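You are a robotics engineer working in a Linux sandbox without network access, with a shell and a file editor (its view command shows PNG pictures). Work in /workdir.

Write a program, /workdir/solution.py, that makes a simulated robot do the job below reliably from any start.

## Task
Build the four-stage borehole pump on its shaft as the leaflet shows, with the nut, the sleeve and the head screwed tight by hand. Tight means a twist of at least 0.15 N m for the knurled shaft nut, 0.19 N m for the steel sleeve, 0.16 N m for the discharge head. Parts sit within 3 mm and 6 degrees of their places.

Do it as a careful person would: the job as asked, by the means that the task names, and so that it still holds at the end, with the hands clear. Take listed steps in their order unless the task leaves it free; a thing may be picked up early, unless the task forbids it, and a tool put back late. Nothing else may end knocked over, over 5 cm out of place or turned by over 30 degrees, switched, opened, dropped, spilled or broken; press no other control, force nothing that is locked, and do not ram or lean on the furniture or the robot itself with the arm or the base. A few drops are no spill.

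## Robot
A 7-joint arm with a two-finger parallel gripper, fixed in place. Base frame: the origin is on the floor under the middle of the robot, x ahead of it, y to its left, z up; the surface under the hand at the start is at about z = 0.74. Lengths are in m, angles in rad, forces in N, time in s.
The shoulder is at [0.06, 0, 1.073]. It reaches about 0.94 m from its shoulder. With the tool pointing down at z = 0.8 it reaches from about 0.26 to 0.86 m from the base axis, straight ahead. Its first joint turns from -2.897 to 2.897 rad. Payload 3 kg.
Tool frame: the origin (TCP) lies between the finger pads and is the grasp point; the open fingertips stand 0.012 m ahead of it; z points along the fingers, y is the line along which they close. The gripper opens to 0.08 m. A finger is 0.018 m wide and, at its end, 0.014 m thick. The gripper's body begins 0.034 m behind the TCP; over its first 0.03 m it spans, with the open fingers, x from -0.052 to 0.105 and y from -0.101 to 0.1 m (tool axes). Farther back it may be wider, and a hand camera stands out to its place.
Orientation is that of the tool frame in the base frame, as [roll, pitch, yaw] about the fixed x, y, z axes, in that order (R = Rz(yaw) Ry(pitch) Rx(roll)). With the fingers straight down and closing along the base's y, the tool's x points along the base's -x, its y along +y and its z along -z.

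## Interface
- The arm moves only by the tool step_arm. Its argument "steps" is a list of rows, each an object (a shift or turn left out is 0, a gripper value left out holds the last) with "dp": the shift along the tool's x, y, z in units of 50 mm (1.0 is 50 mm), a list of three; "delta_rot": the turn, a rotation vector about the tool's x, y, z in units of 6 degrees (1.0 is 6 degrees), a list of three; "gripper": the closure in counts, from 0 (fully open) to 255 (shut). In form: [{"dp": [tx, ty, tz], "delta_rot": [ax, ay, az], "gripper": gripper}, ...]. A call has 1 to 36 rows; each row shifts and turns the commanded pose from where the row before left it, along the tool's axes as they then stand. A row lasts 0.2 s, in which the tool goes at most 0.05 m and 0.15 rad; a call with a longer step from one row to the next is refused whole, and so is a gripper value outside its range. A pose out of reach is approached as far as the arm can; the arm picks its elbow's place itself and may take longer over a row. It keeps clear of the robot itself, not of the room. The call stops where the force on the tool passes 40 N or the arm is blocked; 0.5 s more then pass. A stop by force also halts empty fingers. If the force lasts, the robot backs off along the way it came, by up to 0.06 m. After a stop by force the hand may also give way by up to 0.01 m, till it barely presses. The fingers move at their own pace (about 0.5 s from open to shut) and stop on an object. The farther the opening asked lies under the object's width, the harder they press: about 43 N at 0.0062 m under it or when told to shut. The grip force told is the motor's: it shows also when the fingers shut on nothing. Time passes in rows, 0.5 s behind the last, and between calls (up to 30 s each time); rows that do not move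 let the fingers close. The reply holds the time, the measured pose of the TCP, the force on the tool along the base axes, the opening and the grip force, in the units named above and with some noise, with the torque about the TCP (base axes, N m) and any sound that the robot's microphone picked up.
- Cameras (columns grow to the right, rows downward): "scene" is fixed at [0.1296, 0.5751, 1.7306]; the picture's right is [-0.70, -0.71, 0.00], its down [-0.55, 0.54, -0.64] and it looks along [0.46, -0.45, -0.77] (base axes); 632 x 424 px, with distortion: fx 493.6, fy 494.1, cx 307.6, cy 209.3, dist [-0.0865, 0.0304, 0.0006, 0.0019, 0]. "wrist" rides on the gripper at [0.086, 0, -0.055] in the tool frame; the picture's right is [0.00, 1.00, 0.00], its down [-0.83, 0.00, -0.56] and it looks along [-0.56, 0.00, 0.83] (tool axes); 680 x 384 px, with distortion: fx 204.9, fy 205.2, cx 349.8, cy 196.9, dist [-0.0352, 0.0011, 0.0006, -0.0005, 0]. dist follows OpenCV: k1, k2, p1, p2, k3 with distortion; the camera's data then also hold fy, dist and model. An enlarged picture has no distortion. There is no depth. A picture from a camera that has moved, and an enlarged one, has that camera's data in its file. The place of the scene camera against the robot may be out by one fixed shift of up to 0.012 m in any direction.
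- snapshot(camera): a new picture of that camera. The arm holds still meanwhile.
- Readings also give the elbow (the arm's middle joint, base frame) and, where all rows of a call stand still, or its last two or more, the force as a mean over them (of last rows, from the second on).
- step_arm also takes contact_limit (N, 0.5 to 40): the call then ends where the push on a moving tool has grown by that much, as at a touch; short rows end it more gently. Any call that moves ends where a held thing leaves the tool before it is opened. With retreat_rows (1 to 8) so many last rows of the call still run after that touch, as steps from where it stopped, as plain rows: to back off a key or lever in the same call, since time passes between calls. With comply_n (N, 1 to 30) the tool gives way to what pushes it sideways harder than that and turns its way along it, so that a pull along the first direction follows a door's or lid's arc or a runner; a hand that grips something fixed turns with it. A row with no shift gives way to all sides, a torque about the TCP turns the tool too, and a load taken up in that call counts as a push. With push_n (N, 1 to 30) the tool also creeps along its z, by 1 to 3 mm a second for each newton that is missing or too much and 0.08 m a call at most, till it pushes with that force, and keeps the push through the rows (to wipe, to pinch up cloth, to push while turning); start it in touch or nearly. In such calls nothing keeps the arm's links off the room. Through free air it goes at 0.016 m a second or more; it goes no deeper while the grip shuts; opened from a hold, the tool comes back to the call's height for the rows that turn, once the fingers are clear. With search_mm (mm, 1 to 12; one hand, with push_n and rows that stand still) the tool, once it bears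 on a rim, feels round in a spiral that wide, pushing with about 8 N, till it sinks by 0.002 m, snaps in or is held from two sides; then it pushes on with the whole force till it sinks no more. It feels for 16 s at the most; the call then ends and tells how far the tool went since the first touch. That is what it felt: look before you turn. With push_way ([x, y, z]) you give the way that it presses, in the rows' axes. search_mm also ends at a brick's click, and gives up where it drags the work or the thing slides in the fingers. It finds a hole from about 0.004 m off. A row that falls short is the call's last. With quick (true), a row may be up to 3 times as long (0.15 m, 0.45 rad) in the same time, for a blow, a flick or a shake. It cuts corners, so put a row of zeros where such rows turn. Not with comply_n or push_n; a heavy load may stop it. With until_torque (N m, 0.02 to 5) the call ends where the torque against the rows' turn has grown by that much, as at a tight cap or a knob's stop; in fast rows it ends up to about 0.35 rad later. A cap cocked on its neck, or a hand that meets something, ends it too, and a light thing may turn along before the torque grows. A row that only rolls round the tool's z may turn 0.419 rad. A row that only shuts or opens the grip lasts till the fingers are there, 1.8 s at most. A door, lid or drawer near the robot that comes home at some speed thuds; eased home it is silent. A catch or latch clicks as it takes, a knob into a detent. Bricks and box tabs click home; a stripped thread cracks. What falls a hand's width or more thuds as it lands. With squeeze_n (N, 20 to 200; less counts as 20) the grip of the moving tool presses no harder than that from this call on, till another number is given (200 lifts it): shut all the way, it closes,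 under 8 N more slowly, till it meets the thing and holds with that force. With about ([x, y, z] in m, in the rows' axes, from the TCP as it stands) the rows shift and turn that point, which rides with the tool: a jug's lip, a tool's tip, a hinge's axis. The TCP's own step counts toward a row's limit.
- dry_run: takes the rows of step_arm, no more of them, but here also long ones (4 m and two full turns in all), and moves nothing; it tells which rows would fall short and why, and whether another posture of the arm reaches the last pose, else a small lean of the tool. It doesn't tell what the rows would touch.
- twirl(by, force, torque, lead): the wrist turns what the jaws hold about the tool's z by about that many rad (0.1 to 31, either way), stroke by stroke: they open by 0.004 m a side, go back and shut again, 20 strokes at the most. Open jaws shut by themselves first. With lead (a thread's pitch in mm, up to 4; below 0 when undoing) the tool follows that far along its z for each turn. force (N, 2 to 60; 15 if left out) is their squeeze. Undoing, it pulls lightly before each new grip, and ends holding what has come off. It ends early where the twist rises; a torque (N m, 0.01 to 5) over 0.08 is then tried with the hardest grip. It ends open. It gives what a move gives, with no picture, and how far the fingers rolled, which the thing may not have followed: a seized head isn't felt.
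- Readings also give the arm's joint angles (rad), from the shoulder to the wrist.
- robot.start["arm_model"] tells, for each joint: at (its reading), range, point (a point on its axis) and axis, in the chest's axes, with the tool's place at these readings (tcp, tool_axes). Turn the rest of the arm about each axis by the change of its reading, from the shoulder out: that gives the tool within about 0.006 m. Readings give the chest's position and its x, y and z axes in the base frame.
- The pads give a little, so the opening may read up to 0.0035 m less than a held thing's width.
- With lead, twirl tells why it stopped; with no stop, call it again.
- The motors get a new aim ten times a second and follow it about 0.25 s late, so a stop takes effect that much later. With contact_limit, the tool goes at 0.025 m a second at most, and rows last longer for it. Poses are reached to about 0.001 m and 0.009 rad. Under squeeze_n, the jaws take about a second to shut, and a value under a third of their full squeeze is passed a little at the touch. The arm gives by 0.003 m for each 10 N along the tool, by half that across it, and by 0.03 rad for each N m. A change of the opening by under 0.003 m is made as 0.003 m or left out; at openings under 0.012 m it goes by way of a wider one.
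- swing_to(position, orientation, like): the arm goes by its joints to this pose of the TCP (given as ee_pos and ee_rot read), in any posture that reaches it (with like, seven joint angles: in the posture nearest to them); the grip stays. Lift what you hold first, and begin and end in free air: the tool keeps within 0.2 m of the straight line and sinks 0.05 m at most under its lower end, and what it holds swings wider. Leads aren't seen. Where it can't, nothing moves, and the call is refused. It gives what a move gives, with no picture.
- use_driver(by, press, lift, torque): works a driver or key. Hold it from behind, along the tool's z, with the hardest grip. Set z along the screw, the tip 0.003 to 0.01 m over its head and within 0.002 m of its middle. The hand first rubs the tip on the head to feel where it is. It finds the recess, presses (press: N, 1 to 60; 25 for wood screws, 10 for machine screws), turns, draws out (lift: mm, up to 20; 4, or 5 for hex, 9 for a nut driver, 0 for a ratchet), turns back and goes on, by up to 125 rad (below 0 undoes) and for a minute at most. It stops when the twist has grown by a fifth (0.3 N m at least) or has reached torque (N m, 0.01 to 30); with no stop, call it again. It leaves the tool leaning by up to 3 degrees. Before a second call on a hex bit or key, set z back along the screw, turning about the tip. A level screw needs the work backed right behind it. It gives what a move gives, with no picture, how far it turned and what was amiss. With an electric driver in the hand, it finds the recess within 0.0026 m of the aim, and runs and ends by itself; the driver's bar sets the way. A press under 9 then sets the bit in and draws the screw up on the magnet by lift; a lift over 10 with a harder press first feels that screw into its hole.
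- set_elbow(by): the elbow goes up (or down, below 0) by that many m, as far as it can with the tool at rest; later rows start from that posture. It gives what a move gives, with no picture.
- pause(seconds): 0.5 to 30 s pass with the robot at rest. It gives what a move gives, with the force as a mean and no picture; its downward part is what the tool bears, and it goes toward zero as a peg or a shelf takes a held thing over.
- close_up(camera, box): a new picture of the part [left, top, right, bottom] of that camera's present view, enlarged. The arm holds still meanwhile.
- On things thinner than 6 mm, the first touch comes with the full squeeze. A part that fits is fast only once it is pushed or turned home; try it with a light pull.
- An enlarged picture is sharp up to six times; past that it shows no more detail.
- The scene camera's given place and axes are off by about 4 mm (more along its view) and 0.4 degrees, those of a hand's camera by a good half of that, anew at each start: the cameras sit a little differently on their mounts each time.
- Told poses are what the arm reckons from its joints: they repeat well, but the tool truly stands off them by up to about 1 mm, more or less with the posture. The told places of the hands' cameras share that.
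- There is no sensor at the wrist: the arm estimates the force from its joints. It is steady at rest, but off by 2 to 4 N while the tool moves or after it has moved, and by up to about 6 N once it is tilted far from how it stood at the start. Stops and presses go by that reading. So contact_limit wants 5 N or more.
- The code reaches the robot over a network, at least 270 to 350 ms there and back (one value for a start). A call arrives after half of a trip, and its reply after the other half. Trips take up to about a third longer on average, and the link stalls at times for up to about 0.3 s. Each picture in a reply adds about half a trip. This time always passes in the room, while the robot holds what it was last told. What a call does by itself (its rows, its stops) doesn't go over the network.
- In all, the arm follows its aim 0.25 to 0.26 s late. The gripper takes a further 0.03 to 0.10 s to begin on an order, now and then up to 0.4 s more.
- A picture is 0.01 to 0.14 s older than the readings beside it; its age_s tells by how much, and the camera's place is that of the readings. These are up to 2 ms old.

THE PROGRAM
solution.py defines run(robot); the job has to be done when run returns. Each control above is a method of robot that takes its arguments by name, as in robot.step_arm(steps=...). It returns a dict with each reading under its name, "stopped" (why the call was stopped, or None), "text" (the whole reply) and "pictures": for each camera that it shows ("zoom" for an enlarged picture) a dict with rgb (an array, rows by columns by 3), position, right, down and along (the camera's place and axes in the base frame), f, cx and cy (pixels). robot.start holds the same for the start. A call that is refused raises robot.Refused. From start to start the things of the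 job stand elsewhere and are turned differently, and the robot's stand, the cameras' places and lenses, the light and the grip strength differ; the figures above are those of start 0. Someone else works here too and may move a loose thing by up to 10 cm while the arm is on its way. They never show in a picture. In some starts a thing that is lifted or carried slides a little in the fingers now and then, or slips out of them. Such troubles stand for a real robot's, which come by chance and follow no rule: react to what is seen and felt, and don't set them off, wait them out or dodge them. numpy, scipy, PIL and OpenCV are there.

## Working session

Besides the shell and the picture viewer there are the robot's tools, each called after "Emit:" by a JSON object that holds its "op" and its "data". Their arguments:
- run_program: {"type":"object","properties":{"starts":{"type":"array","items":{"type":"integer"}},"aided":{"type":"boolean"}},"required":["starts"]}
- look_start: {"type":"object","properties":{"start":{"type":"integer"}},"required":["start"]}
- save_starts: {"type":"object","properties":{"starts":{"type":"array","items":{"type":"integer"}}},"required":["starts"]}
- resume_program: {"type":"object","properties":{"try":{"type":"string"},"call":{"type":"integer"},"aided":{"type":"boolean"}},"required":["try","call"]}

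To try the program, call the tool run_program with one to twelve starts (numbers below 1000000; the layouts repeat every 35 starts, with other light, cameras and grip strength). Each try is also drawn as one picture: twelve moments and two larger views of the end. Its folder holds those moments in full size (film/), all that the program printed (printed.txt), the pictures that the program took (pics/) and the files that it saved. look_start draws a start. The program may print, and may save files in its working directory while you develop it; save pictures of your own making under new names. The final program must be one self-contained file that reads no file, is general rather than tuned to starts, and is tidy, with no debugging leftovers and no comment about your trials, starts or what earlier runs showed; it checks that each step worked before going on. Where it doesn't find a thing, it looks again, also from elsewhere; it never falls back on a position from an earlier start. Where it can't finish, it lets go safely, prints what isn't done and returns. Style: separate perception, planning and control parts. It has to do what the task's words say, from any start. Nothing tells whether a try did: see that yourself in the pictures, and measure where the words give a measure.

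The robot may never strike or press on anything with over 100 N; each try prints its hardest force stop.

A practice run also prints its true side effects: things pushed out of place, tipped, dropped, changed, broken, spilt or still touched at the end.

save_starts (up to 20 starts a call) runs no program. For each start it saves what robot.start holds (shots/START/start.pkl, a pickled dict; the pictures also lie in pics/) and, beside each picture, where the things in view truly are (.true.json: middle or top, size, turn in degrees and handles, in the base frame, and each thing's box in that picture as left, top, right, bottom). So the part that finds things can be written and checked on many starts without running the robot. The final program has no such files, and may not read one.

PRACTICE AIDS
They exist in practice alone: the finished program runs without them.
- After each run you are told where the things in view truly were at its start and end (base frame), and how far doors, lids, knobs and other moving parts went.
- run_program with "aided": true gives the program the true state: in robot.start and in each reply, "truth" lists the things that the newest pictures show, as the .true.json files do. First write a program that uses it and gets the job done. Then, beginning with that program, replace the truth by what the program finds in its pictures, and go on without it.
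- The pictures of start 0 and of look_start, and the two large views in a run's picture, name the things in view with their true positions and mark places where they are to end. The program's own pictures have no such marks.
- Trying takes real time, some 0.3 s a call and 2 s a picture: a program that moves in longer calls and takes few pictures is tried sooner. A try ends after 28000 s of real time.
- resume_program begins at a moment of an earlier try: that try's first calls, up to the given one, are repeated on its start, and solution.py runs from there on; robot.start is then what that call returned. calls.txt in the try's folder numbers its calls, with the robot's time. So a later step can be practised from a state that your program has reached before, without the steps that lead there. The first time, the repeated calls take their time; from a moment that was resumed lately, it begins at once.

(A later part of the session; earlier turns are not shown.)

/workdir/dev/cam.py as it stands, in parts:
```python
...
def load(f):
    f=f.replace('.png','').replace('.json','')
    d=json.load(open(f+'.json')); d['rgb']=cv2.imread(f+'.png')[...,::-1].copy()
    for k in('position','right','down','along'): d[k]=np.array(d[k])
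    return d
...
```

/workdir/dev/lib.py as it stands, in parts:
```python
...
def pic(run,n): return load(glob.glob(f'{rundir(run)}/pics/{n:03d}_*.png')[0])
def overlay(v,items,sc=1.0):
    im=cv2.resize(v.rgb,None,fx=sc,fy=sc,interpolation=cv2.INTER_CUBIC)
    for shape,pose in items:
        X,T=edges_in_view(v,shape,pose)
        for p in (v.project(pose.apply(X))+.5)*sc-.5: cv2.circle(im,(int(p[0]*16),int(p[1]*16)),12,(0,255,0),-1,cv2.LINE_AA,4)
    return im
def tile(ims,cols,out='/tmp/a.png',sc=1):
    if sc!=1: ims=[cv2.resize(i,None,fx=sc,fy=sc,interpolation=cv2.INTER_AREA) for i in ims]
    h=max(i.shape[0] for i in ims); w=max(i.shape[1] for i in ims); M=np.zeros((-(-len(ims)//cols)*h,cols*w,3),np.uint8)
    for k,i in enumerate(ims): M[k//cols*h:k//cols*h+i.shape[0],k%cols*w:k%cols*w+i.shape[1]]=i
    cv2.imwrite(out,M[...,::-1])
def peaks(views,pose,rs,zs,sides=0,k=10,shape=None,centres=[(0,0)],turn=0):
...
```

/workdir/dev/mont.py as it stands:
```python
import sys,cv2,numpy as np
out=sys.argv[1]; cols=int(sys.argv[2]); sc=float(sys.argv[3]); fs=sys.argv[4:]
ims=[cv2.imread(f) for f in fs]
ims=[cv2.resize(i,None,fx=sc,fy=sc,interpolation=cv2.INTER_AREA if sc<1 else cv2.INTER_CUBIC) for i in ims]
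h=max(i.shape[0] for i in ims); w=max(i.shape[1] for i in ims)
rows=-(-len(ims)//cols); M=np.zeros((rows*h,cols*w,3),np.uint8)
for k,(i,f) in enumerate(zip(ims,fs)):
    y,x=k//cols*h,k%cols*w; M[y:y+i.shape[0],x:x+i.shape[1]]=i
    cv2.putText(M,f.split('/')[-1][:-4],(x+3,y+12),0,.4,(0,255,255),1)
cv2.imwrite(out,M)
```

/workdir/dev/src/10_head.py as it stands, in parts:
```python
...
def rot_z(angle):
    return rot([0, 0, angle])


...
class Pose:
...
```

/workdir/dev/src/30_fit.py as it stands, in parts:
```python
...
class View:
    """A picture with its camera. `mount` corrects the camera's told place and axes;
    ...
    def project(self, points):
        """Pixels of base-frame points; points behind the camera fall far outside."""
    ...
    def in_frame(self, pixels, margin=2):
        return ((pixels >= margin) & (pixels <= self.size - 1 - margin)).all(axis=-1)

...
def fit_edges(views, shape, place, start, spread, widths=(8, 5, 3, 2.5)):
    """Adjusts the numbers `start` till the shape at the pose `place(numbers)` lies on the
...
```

```bash
cd /workdir; cat > /tmp/t2.py <<'EOF'
exec(open('/workdir/dev/lib.py').read())
M=np.array([-.0008,-.001,0,.0013,.0034,.0024])
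sets=dict(imp=(IMPELLER_SHAPE,(23,25,28,30),(.48,.219),85+30),bush=(BUSH_SHAPE,(36,39,41,44),(.717,.079),0),seat=(SEAT_SHAPE,(49,52,54,57),(.579,.219),0),
 bowl=(BOWL_SHAPE,(63,66,68,71),(.588,-.407),0),head=(HEAD_SHAPE,(76,78,81,83),(.755,-.112),-133),nut=(NUT_SHAPE,(88,90,93,95),(.789,.002),0),valve=(VALVE_SHAPE,(100,102,105,107),(.53,.05),0))
ims=[]
for k,(S,ns,xy,yaw) in sets.items():
    views=[View(pic(13,n),M) for n in ns]
    place=lambda n: Pose(np.array([n[0],n[1],TABLE_Z]),rot_z(n[2]))
    n,sh=fit_edges(views,S,place,[*xy,yaw*DEG],[.004,.004,.3],widths=(16,12,8,5,3,2.5))
    P=place(n)
    print(k,n[:2],n[2]/DEG,sh)
    print('  round',peaks(views,P,np.arange(2,S.radius/MM+3,.15),np.arange(-1,S.height/MM+3,.2),k=12))
    if k in('imp','head'): print('  hex',peaks(views,P,np.arange(2,S.radius/MM+3,.15),np.arange(-1,S.height/MM+3,.2),6,k=8))
    for v in (views[0],views[3]):
        im=overlay(v,[(S,P)]); c=v.project(P.p+UP*S.height/2).astype(int); x0=np.clip(c[0]-190,0,680-380)
        ims.append(im[:,x0:x0+380])
tile(ims,5)
EOF
python3 /tmp/t2.py
```

```text
imp [0.4786 0.2179] 114.52757552120163 0.6831530139103554
  round [(4.2, 21.8, 0.45), (20.0, 1.6, 0.34), (2.0, 17.6, 0.31), (7.1, 22.0, 0.28), (5.6, 24.4, 0.26), (7.7, 8.2, 0.21), (5.4, 20.0, 0.21), (7.2, 7.4, 0.21), (7.7, 6.2, 0.21), (2.0, 11.8, 0.2), (4.4, 17.0, 0.19), (10.7, 16.4, 0.19)]
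  hex [(4.1, 21.8, 0.5), (6.9, 21.8, 0.35), (2.0, 17.8, 0.3), (5.4, 24.4, 0.29), (19.7, 1.6, 0.23), (7.1, 7.2, 0.22), (3.0, 24.8, 0.22), (5.3, 20.0, 0.21)]
bush [0.7156 0.0781] -1.2341793836926858 0.6946386946386947
  round [(4.8, 11.6, 0.42), (8.4, 11.6, 0.3), (2.0, 6.6, 0.28), (8.3, 0.6, 0.25), (6.5, 9.4, 0.24), (4.1, 14.6, 0.24), (3.5, 14.8, 0.23), (2.1, 0.4, 0.23), (3.9, 4.0, 0.21), (3.5, 4.8, 0.21), (8.6, 5.8, 0.2), (2.7, 13.2, 0.2)]
seat [0.578  0.2181] -1.9252579032994737 0.7290575916230366
  round [(10.2, 36.2, 0.48), (9.5, 34.8, 0.35), (11.0, 37.8, 0.31), (24.9, 35.6, 0.28), (4.2, 26.6, 0.25), (3.6, 25.6, 0.24), (2.1, 23.2, 0.24), (2.7, 24.2, 0.24), (5.0, 27.8, 0.23), (23.4, 37.2, 0.23), (5.4, 28.2, 0.23), (6.9, 38.0, 0.21)]
bowl [ 0.587  -0.4075] -3.446838439289962 0.6293260473588342
  round [(8.4, 22.2, 0.41), (8.7, 18.0, 0.31), (21.3, 22.2, 0.3), (10.8, 22.2, 0.27), (9.8, 20.6, 0.26), (6.9, 19.2, 0.26), (6.2, 18.2, 0.25), (10.4, 19.6, 0.25), (2.0, 6.0, 0.25), (5.3, 16.6, 0.24), (5.7, 17.4, 0.24), (3.3, 13.2, 0.24)]
head [ 0.7539 -0.1124] -131.7971783856217 0.5254091300602929
  round [(11.0, 38.2, 0.63), (27.8, 13.6, 0.33), (12.3, 36.4, 0.29), (2.0, 19.2, 0.27), (3.2, 26.2, 0.26), (2.0, 24.2, 0.26), (3.8, 27.2, 0.26), (4.8, 28.4, 0.26), (7.7, 33.0, 0.23), (18.8, 36.6, 0.23), (5.4, 25.0, 0.23), (5.9, 30.2, 0.23)]
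  hex [(10.8, 38.2, 0.42), (4.5, 28.6, 0.27), (3.6, 27.2, 0.27), (3.0, 26.2, 0.27), (2.0, 24.6, 0.25), (2.0, 19.0, 0.25), (5.4, 30.0, 0.24), (5.0, 25.2, 0.23)]
nut [0.7878 0.0013] 2.4173305013101736 0.6955503512880562
  round [(3.3, 12.0, 0.58), (10.7, 12.0, 0.37), (2.0, 14.6, 0.3), (4.1, -0.2, 0.24), (10.5, 0.8, 0.24), (7.4, 5.6, 0.23), (6.2, 7.6, 0.19), (8.3, 7.6, 0.19), (2.0, 3.8, 0.19), (5.6, 8.4, 0.19), (5.6, 2.6, 0.19), (11.4, 3.2, 0.18)]
valve [0.5279 0.0494] 7.166861171854184 0.9074889867841409
  round [(15.9, 7.8, 0.39), (6.9, 22.6, 0.35), (16.4, 6.2, 0.32), (6.0, 24.0, 0.3), (6.8, 9.4, 0.24), (4.4, 5.0, 0.22), (5.3, 6.6, 0.21), (10.8, 16.8, 0.21), (8.9, 19.8, 0.19), (9.9, 18.2, 0.19), (4.2, 18.0, 0.19), (3.5, 16.8, 0.19)]
```

View /tmp/a.png

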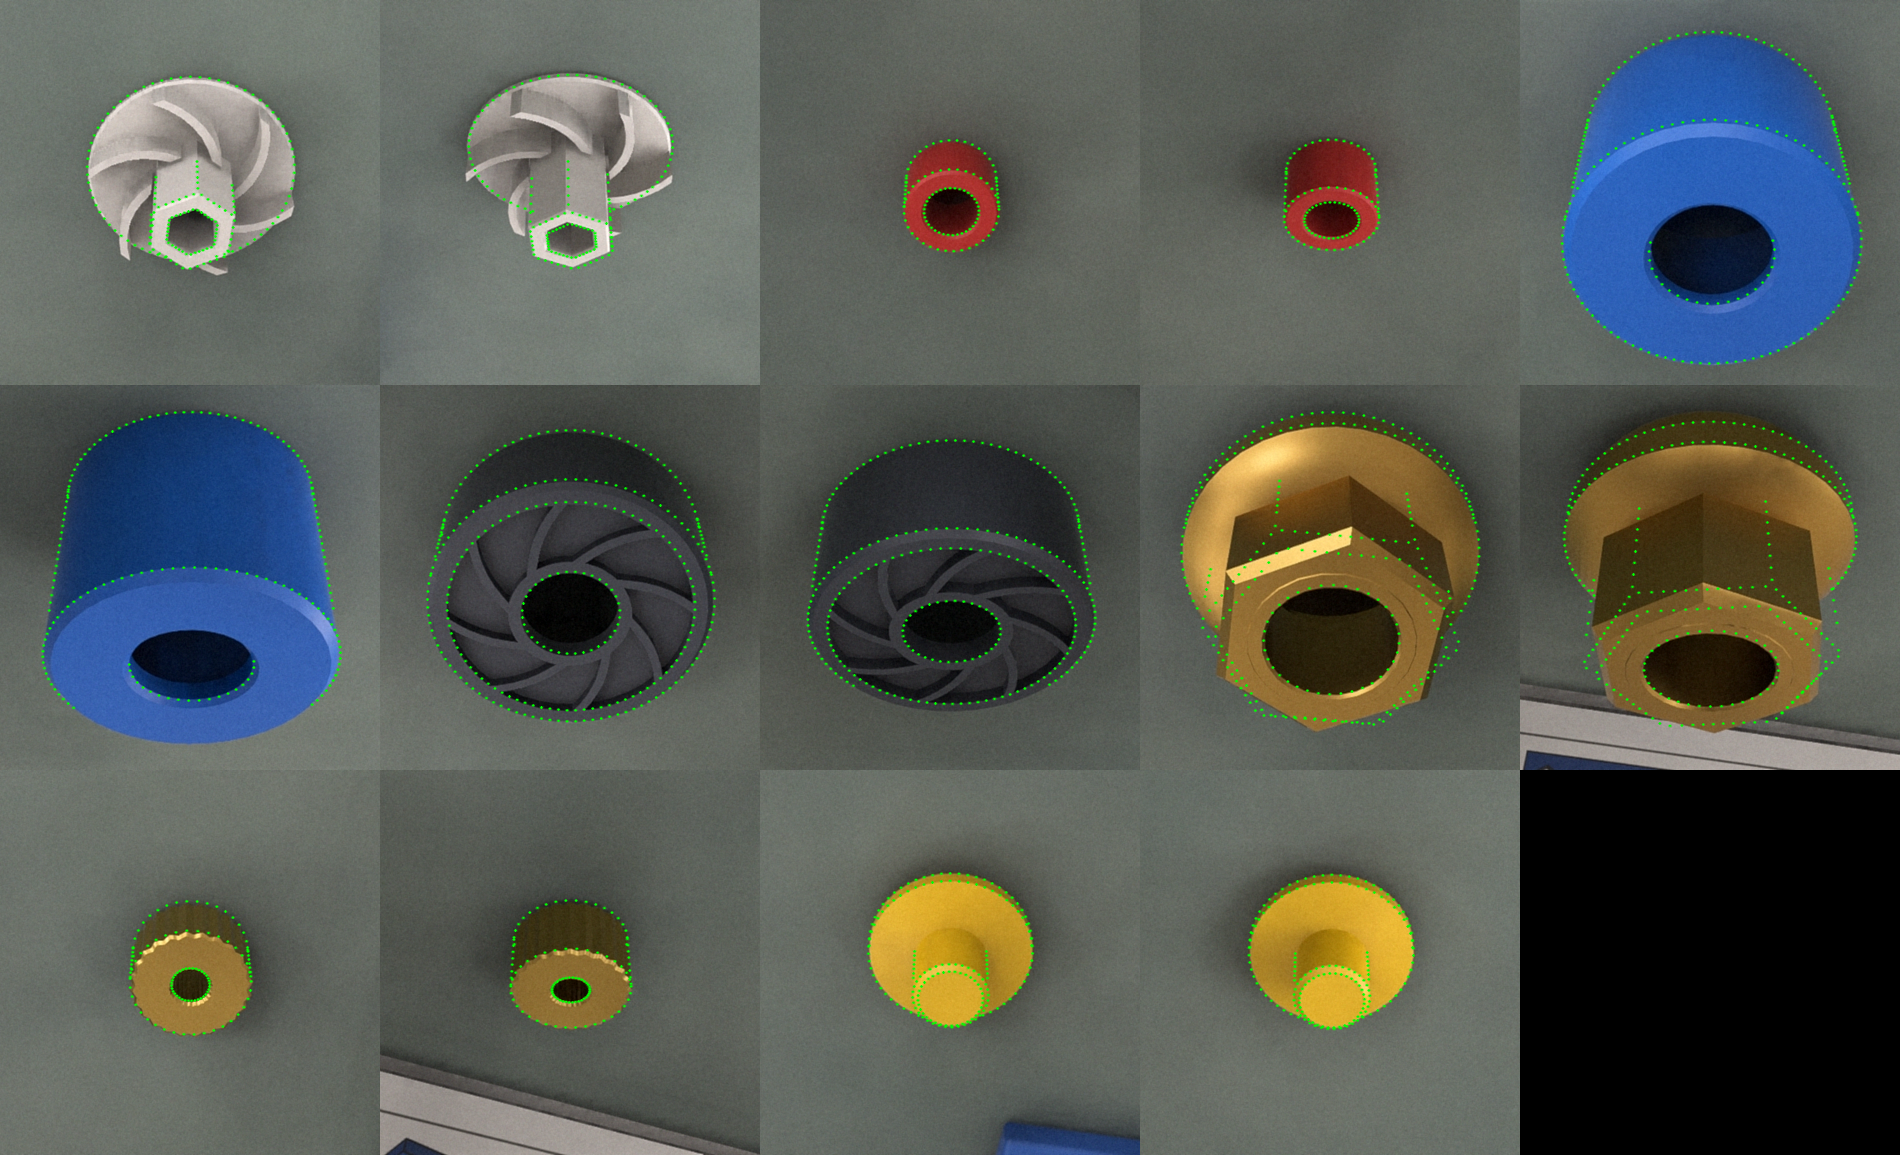

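```bash
cd /workdir; cat > /tmp/t2.py <<'EOF'
exec(open('/workdir/dev/lib.py').read())
M=np.array([-.0008,-.001,0,.0013,.0034,.0024])
S=HEAD_SHAPE
views=[View(pic(13,n),M) for n in (76,78,81,83)]
place=lambda n: Pose(np.array([n[0],n[1],TABLE_Z]),rot_z(n[2]))
n,sh=fit_edges(views,S,place,[.754,-.1124,-103*DEG],[.004,.004,.3],widths=(16,12,8,5,3,2.5))
P=place(n); print(n,sh)
print('  round',peaks(views,P,np.arange(10,31,.15),np.arange(-1,41,.2),k=12))
print('  hex',peaks(views,P,np.arange(14,22,.15),np.arange(8,41,.2),6,k=8))
ims=[overlay(v,[(S,P)]) for v in views]
tile(ims,2)
EOF
python3 /tmp/t2.py; ls runs/005_start0/pics | grep png | tr '\n' ' '; ls runs/011_start0/pics | grep png | tr '\n' ' ';  ls runs/012_start0/pics | grep png | tr '\n' ' '
```

```text
[ 0.754  -0.1124 -1.801 ] 0.5792207792207792
  round [(11.1, 38.2, 0.63), (27.9, 13.6, 0.33), (12.4, 36.4, 0.28), (18.9, 36.6, 0.23), (14.7, 33.8, 0.22), (16.5, 31.6, 0.22), (17.1, 38.8, 0.21), (21.7, 25.4, 0.2), (21.0, 23.4, 0.2), (14.2, 38.8, 0.2), (17.2, 30.8, 0.2), (10.9, 33.4, 0.2)]
  hex [(18.5, 36.6, 0.36), (16.9, 38.6, 0.35), (17.8, 35.0, 0.24), (16.0, 31.0, 0.24), (17.3, 34.0, 0.24), (19.1, 20.2, 0.24), (19.0, 19.6, 0.24), (14.3, 33.6, 0.23)]
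000_scene.png 000_wrist.png 004_zoom.png 005_zoom.png 007_zoom.png 009_zoom.png 011_zoom.png 012_zoom.png 015_zoom.png 016_zoom.png 022_zoom.png 023_zoom.png 024_zoom.png 030_zoom.png 034_zoom.png 038_zoom.png 043_zoom.png 045_zoom.png 047_zoom.png 050_zoom.png 000_scene.png 000_wrist.png 006_wrist.png 008_wrist.png 011_wrist.png 013_wrist.png 016_wrist.png 020_wrist.png 022_wrist.png 024_wrist.png 027_wrist.png 028_scene.png 032_wrist.png 034_wrist.png 036_wrist.png 038_scene.png 182_wrist.png 192_zoom.png 200_zoom.png 210_zoom.png 218_zoom.png 228_zoom.png 235_wrist.png 238_wrist.png 241_wrist.png 250_zoom.png 257_zoom.png 258_wrist.png 268_zoom.png 275_zoom.png 276_wrist.png 288_wrist.png 292_wrist.png 297_wrist.png 306_zoom.png 311_wrist.png 312_zoom.png 315_wrist.png 324_zoom.png 329_wrist.png 332_wrist.png 334_wrist.png 335_zoom.png 
```

View /tmp/a.png

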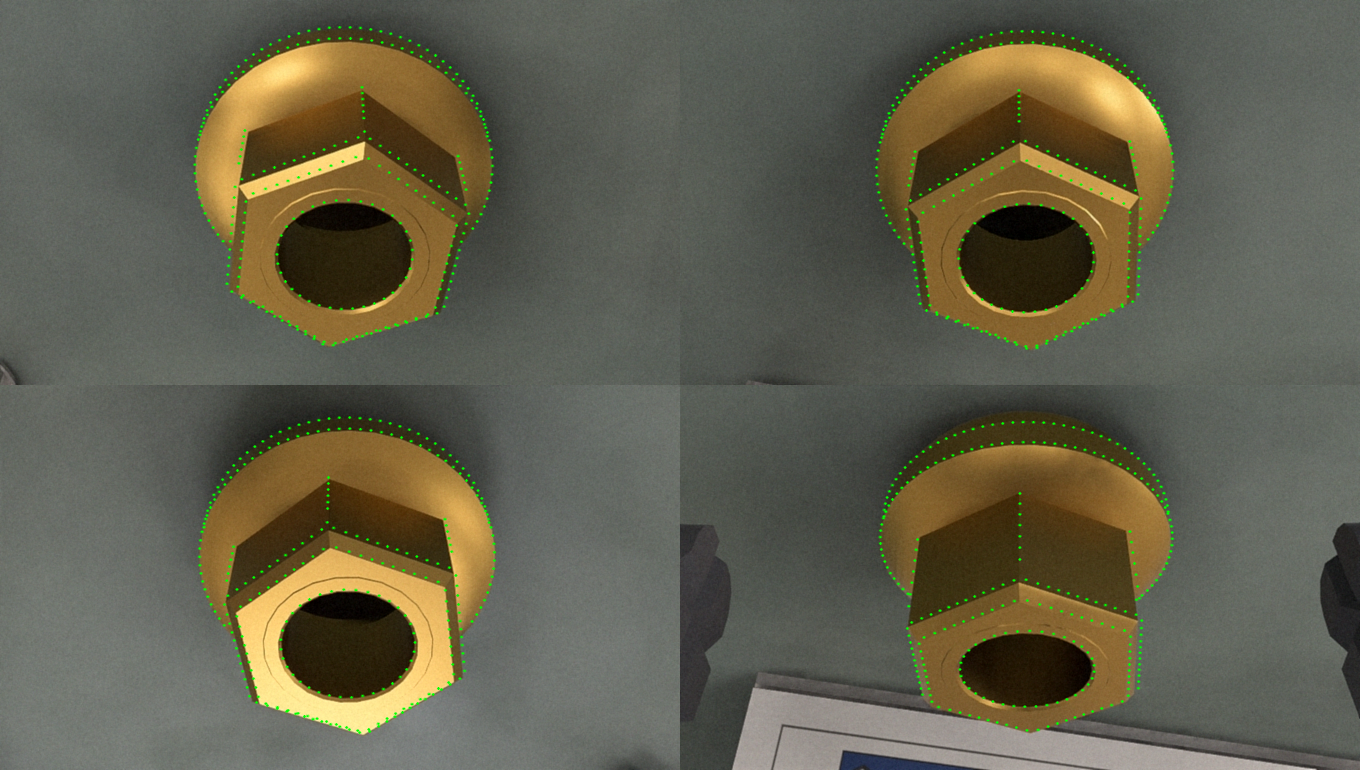

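```bash
cd /workdir; cat > /tmp/t3.py <<'EOF'
exec(open('/workdir/dev/lib.py').read())
for s in range(20):
    T={}
    for c in('scene','wrist'):
        for t in json.load(open(f'shots/{s}/pics/000_{c}.true.json')): T[(t['name'],tuple(t['centre']))]=t
    st=pickle.load(open(f'shots/{s}/start.pkl','rb'))
    names=set(n for n,_ in T)
    parts=[t for t in T.values() if t['name'] in('stage impeller','diffuser bowl','shaft bush','valve seat','check valve','knurled shaft nut','steel sleeve','discharge head')]
    oth=[(t['name'],t['centre'],t['size'],t['yaw']) for t in T.values() if t not in parts]
    r=lambda t:np.hypot(t['centre'][0]-.06,t['centre'][1])
    far=sorted(parts,key=r)[-2:]
    sl=[t for t in parts if 'sleeve' in t['name']]
    print(s,len(parts),st['ee_pos'],[(t['name'].split()[-1],round(r(t),3)) for t in far],'sl',[round(r(t),2) for t in sl],oth)
EOF
python3 /tmp/t3.py; python3 dev/mont.py /tmp/a.png 4 0.7 $(for i in 1 3 4 5 6 7 8 9 10 11 12 13 14 15 16 17; do echo shots/$i/pics/000_scene.png; done)
```

```text
Traceback (most recent call last):
  File "/tmp/t3.py", line 5, in <module>
    for t in json.load(open(f'shots/{s}/pics/000_{c}.true.json')): T[(t['name'],tuple(t['centre']))]=t
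                                                                      ~^^^^^^^^
TypeError: string indices must be integers, not 'str'
```

View /tmp/a.png

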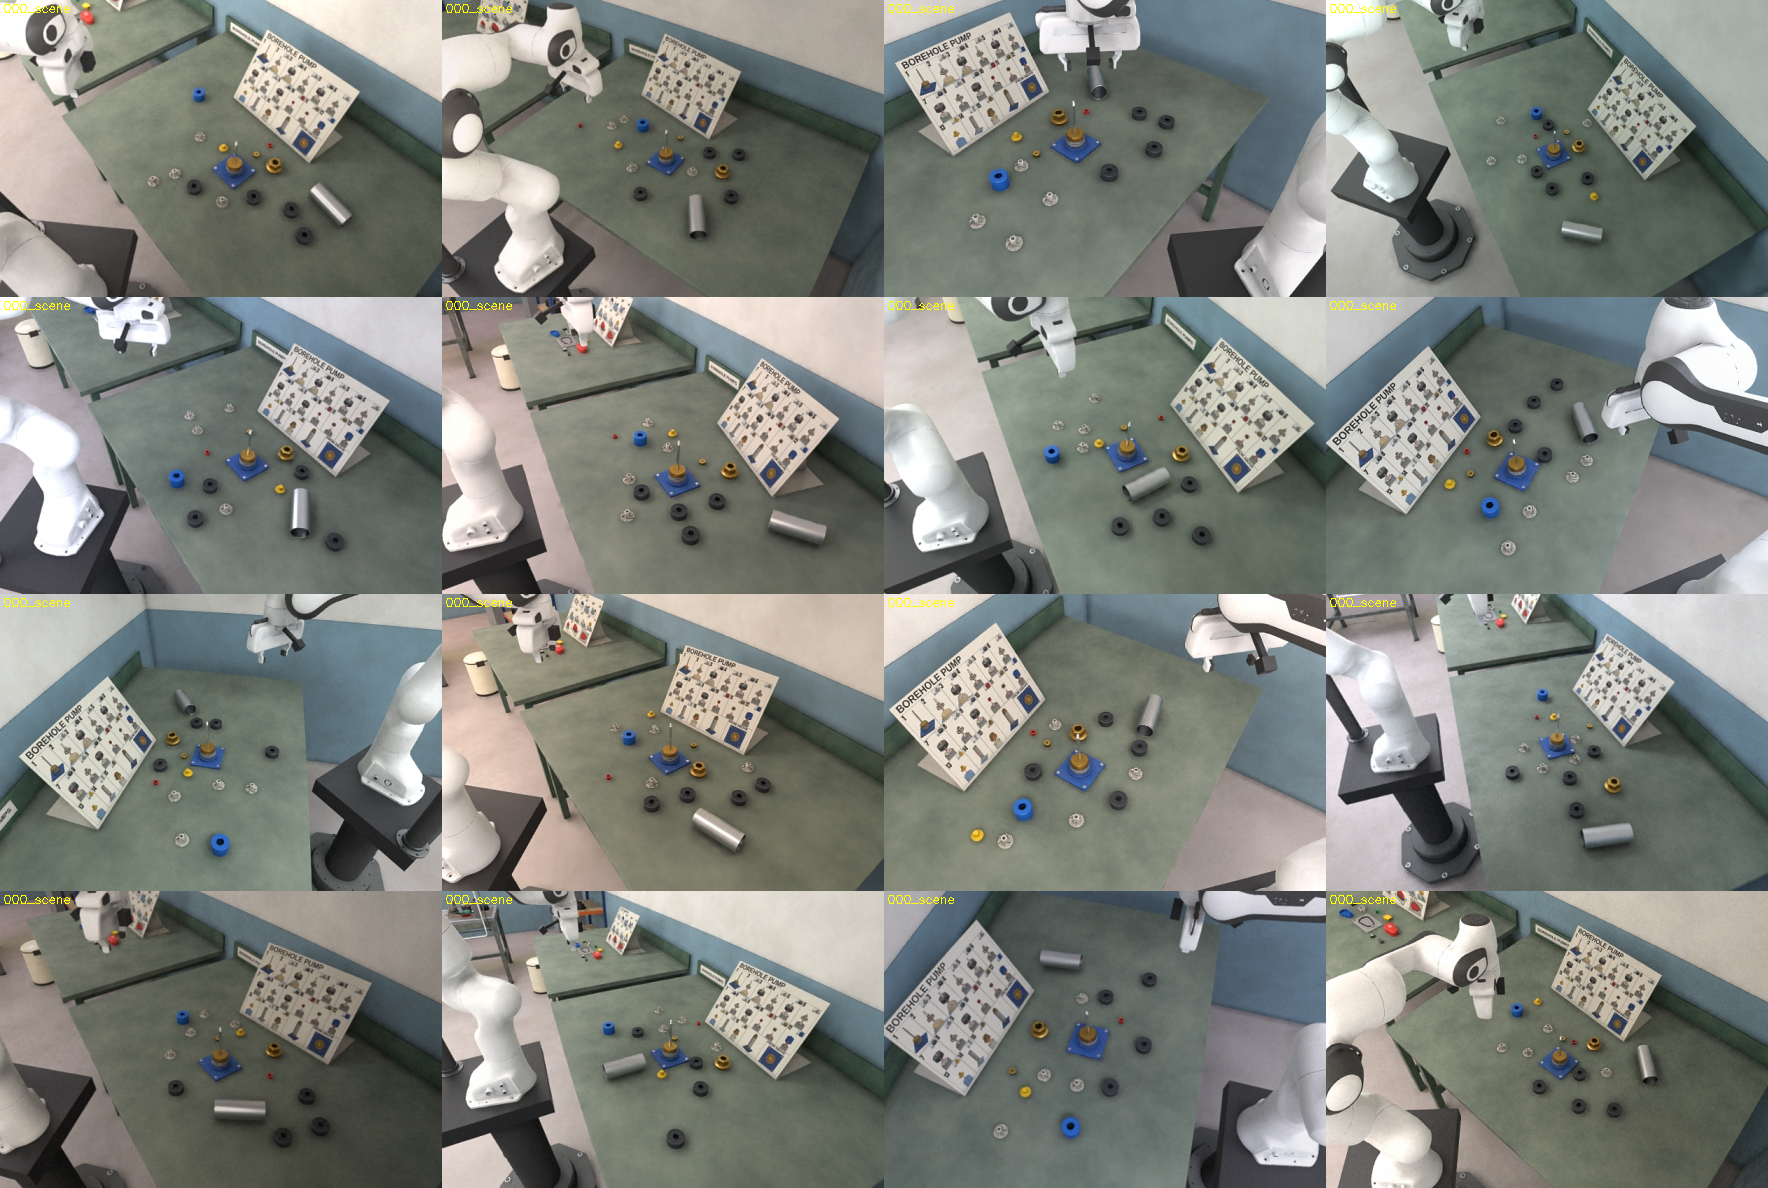

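```bash
cd /workdir; cat >> dev/lib.py <<'EOF'
KN={'stage impeller':'impeller','diffuser bowl':'bowl','shaft bush':'bush','valve seat':'seat','check valve':'valve','knurled shaft nut':'nut','steel sleeve':'sleeve','discharge head':'head'}
def truth(s):
    T={}
    for c in('scene','wrist'):
        d=json.load(open(f'/workdir/shots/{s}/pics/000_{c}.true.json'))
        for t in d['things']: T[(t['name'],tuple(t['centre']))]=t
    return list(T.values())
def start(s): return pickle.load(open(f'/workdir/shots/{s}/start.pkl','rb'))
EOF
python3 -c "
import json;d=json.load(open('/workdir/shots/1/pics/000_scene.true.json'));print({k:(v if k!='things' else len(v)) for k,v in d.items()})"
cat > /tmp/t3.py <<'EOF'
exec(open('/workdir/dev/lib.py').read())
for s in range(20):
    T=truth(s); st=start(s)
    parts=[t for t in T if t['name'] in KN]
    oth=[(t['name'],t['centre'],t['size'],t['yaw']) for t in T if t not in parts]
    r=lambda t:np.hypot(t['centre'][0]-.06,t['centre'][1])
    far=sorted(parts,key=r)[-2:]
    sl=[t for t in parts if 'sleeve' in t['name']]
    az=[round(np.degrees(np.arctan2(t['centre'][1],t['centre'][0]-.06))) for t in parts]
    print(s,len(parts),st['ee_pos'],st['ee_rot'][2],[(t['name'].split()[-1],float(round(r(t),3))) for t in far],'sl',[float(round(r(t),2)) for t in sl],min(az),max(az),oth)
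EOF
python3 /tmp/t3.py | cut -c1-330
```

```text
{'time_s': 0.0, 'things': 14}
0 14 [0.4198, -0.2919, 1.191] -3.142 [('bowl', 0.804), ('impeller', 0.865)] sl [0.53] -28 33 []
1 14 [0.0426, 0.4492, 1.145] -3.14 [('sleeve', 0.796), ('seat', 0.844)] sl [0.8] 21 73 []
2 14 [0.333, -0.352, 1.164] -3.14 [('nut', 0.729), ('bowl', 0.784)] sl [0.58] -38 28 []
3 14 [0.3978, 0.1, 1.1047] -3.14 [('bowl', 0.71), ('bowl', 0.802)] sl [0.51] -42 33 []
4 14 [0.3643, 0.3881, 1.0925] -3.14 [('valve', 0.781), ('sleeve', 0.821)] sl [0.82] 14 79 []
5 14 [0.2473, 0.4329, 1.1672] -3.14 [('valve', 0.773), ('impeller', 0.828)] sl [0.74] 2 57 []
6 14 [0.3818, -0.1498, 1.1339] 3.141 [('bowl', 0.745), ('bowl', 0.787)] sl [0.69] -87 -25 []
7 14 [0.4081, 0.1411, 1.1765] 3.14 [('head', 0.732), ('sleeve', 0.85)] sl [0.85] -33 25 []
8 14 [0.4258, 0.0928, 1.1255] 3.14 [('head', 0.713), ('bush', 0.744)] sl [0.56] -30 30 []
9 14 [0.4024, 0.0805, 1.1062] 3.14 [('bowl', 0.825), ('bowl', 0.869)] sl [0.64] 4 53 []
10 14 [0.4254, 0.2331, 1.0973] 3.14 [('bush', 0.784), ('sleeve', 0.827)] sl [0.83] 27 83 []
11 14 [0.1311, 0.4817, 1.1129] -3.14 [('bowl', 0.882), ('impeller', 0.886)] sl [0.67] 15 70 []
12 14 [0.4522, 0.0597, 1.183] 3.141 [('impeller', 0.809), ('bush', 0.83)] sl [0.66] 9 61 []
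13 14 [0.4031, 0.0807, 1.1909] 3.138 [('head', 0.767), ('sleeve', 0.777)] sl [0.78] -45 16 []
14 14 [0.2809, 0.3417, 1.1694] 3.141 [('bowl', 0.841), ('bowl', 0.848)] sl [0.63] 9 61 []
15 14 [0.3693, 0.314, 1.0854] -3.14 [('impeller', 0.749), ('bush', 0.766)] sl [0.38] -47 22 []
16 14 [0.3854, -0.3041, 1.104] 3.14 [('nut', 0.734), ('sleeve', 0.844)] sl [0.84] -47 15 []
17 14 [0.3088, 0.3528, 1.1285] -3.141 [('valve', 0.82), ('sleeve', 0.873)] sl [0.87] 15 64 []
18 14 [0.3904, 0.3501, 1.1514] 3.14 [('impeller', 0.768), ('valve', 0.798)] sl [0.43] 4 52 []
19 14 [0.4322, -0.2849, 1.1466] 3.142 [('head', 0.741), ('impeller', 0.767)] sl [0.71] -28 25 []
```

```bash
cd /workdir; grep -rh -i "fall short\|would" runs/*/printed.txt | head -8 | cut -c1-600; cat runs/013_start2/pics/023_zoom.json; echo; cat runs/013_start2/pics/000_wrist.json; echo
cat > /tmp/t4.py <<'EOF'
exec(open('/workdir/dev/lib.py').read())
import collections
D=collections.defaultdict(list)
for s in range(20):
    T=truth(s); st=start(s)
    for cam in('wrist','scene'):
        v=View(st['pictures'][cam]); L=np.log(v.rgb.astype(np.float32)+8)
        for t in json.load(open(f'shots/{s}/pics/000_{cam}.true.json'))['things']:
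            k=KN[t['name']]; b=t['box']; cx,cy=(b[0]+b[2])/2,(b[1]+b[3])/2; w,h=(b[2]-b[0])/2,(b[3]-b[1])/2
            if not v.in_frame(np.array([cx,cy]),25) or (cam=='wrist' and cy>240): continue
            bg=np.median(L[max(0,int(cy-h-15)):int(cy+h+15),max(0,int(cx-w-15)):int(cx+w+15)].reshape(-1,3),0)
            if k=='sleeve': w=h=min(w,h)*.7
            yy,xx=np.mgrid[:L.shape[0],:L.shape[1]]; m=((xx-cx)/w)**2+((yy-cy)/h)**2<.45
            d=L[m]-bg
            D[k,cam].append(np.c_[d[:,0]-d[:,1],d[:,2]-d[:,1],d.mean(1)])
for k in sorted(D):
    a=np.vstack(D[k]); med=np.array([np.median(x,0) for x in D[k]])
    print(k,len(D[k]),'rg',np.percentile(a[:,0],[10,50,90]).round(2),'bg',np.percentile(a[:,1],[10,50,90]).round(2),'L',np.percentile(a[:,2],[10,50,90]).round(2),' med range',np.percentile(med,5,axis=0).round(2),np.percentile(med,95,axis=0).round(2))
EOF
python3 /tmp/t4.py;  python3 dev/mont.py /tmp/a.png 3 0.9 $(for i in 1 4 6 7 9 11 12 14 17; do echo shots/$i/pics/000_wrist.png; done)
```

```text
{'stopped': None, 'text': 'would fall short: row 1 (row 1: the arm is stretched; short by 0.193 m and 0.0 rad; no clear posture reaches the last pose from here)', 'would fall short': 'row 1 (row 1: the arm is stretched; short by 0.193 m and 0.0 rad; no clear posture reaches the last pose from here)', 'truth': [{'name': 'stage impeller', 'centre': [0.402, 0.199, 0.751], 'size': [0.039, 0.04, 0.022], 'yaw': 1.0, 'tilt': 0, 'foot_top_z': [0.74, 0.762]}, {'name': 'diffuser bowl', 'centre': [0.645, -0.311, 0.751], 'size': [0.05, 0.05, 0.022], 'yaw': 102.0, 'tilt': 0, 'foot_top_z': [0.74, 0.762]}, {
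{"position": [0.4332, 0.2903, 0.8971], "right": [0.8517, 0.5241, 0.0011], "down": [0.4323, -0.7037, 0.5639], "along": [0.2962, -0.4798, -0.8259], "f": 915.8, "cx": 336.6, "cy": 257.4, "age_s": 0.036}
{"position": [0.2465, -0.3532, 1.2198], "right": [0.0001, 1.0, 0.0026], "down": [0.8271, -0.0015, 0.5621], "along": [0.5621, 0.0021, -0.8271], "f": 204.9, "cx": 349.8, "cy": 196.9, "fy": 205.2, "dist": [-0.0352, 0.0011, 0.0006, -0.0005, 0], "model": "radial", "age_s": 0.026}Traceback (most recent call last):
  File "/tmp/t4.py", line 9, in <module>
    k=KN[t['name']]; b=t['box']; cx,cy=(b[0]+b[2])/2,(b[1]+b[3])/2; w,h=(b[2]-b[0])/2,(b[3]-b[1])/2
                       ~^^^^^^^
KeyError: 'box'
```

View /tmp/a.png

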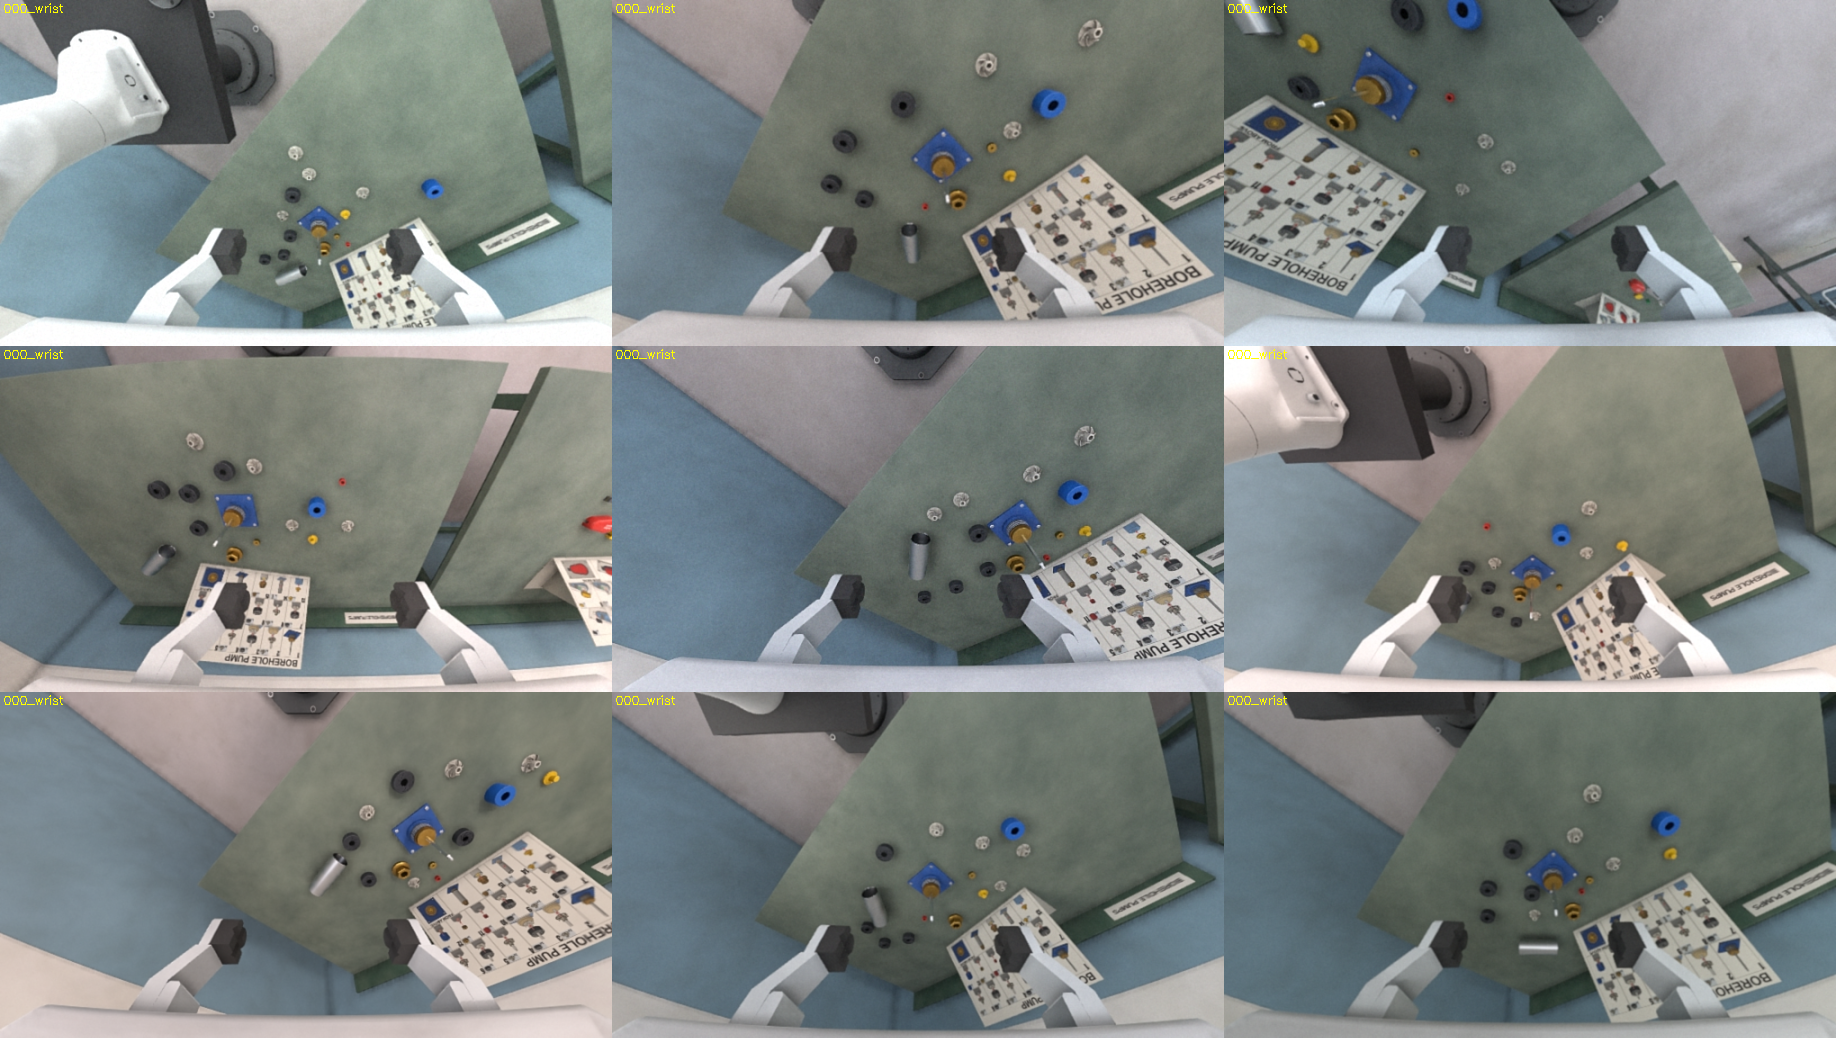

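```bash
cd /workdir; sed -i "s/            k=KN\[t\['name'\]\]; b=t\['box'\]/            if 'box' not in t: continue\n            k=KN[t['name']]; b=t['box']/" /tmp/t4.py; python3 /tmp/t4.py;  python3 dev/mont.py /tmp/a.png 2 1 runs/005_start0/pics/{043,045,047,050}_zoom.png runs/012_start0/pics/{250_zoom,258_wrist,235_wrist,292_wrist}.png
```

```text
('bowl', 'scene') 80 rg [0.   0.04 0.07] bg [0.08 0.13 0.17] L [-1.27 -0.53 -0.38]  med range [ 0.03  0.08 -0.66] [ 0.06  0.15 -0.44]
('bowl', 'wrist') 58 rg [0.   0.04 0.07] bg [0.09 0.14 0.16] L [-1.09 -0.53 -0.4 ]  med range [ 0.03  0.1  -0.65] [ 0.05  0.15 -0.43]
('bush', 'scene') 20 rg [0.83 1.09 1.79] bg [-0.13 -0.01  0.05] L [-1.43 -0.63 -0.2 ]  med range [ 0.92 -0.04 -1.01] [ 1.16  0.02 -0.45]
('bush', 'wrist') 16 rg [0.74 1.   1.36] bg [-0.08 -0.01  0.03] L [-1.03 -0.46 -0.21]  med range [ 0.86 -0.03 -0.64] [ 1.1   0.02 -0.34]
('head', 'scene') 20 rg [0.26 0.32 0.43] bg [-1.16 -0.68 -0.43] L [-1.44 -0.44  0.16]  med range [ 0.31 -0.79 -0.62] [ 0.35 -0.61 -0.33]
('head', 'wrist') 10 rg [0.26 0.33 0.42] bg [-1.07 -0.68 -0.45] L [-1.2  -0.4   0.12]  med range [ 0.31 -0.75 -0.54] [ 0.35 -0.64 -0.3 ]
('impeller', 'scene') 80 rg [0.08 0.09 0.11] bg [0.   0.03 0.05] L [-0.16  0.16  0.4 ]  med range [ 0.08  0.   -0.01] [0.11 0.04 0.25]
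('impeller', 'wrist') 68 rg [0.08 0.09 0.11] bg [0.01 0.03 0.05] L [-0.11  0.18  0.39]  med range [0.08 0.02 0.01] [0.1  0.04 0.32]
('nut', 'scene') 20 rg [0.19 0.24 0.32] bg [-1.09 -0.5  -0.33] L [-1.14 -0.08  0.21]  med range [ 0.19 -0.6  -0.59] [ 0.27 -0.34  0.12]
('nut', 'wrist') 15 rg [0.2  0.25 0.3 ] bg [-0.71 -0.47 -0.35] L [-0.41 -0.01  0.1 ]  med range [ 0.22 -0.5  -0.14] [ 0.27 -0.41  0.07]
('seat', 'scene') 20 rg [-0.88 -0.62 -0.41] bg [0.55 0.63 0.78] L [-1.5  -0.26  0.01]  med range [-0.77  0.6  -0.68] [-0.53  0.68 -0.05]
('seat', 'wrist') 18 rg [-0.83 -0.57 -0.44] bg [0.57 0.62 0.75] L [-1.47 -0.14 -0.  ]  med range [-0.66  0.59 -0.56] [-0.51  0.64 -0.06]
('sleeve', 'scene') 20 rg [0.   0.06 0.08] bg [0.04 0.08 0.11] L [0.01 0.44 0.83]  med range [0.05 0.06 0.25] [0.08 0.1  0.8 ]
('sleeve', 'wrist') 12 rg [0.02 0.07 0.08] bg [0.05 0.08 0.11] L [-0.05  0.36  0.59]  med range [0.04 0.07 0.26] [0.08 0.09 0.5 ]
('valve', 'scene') 20 rg [0.25 0.28 0.33] bg [-1.92 -1.17 -0.9 ] L [-0.5   0.01  0.17]  med range [ 0.26 -1.3  -0.11] [ 0.3  -1.01  0.07]
('valve', 'wrist') 18 rg [0.25 0.28 0.32] bg [-1.66 -1.16 -0.81] L [-0.44  0.01  0.19]  med range [ 0.26 -1.21 -0.11] [ 0.3  -1.04  0.09]
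```

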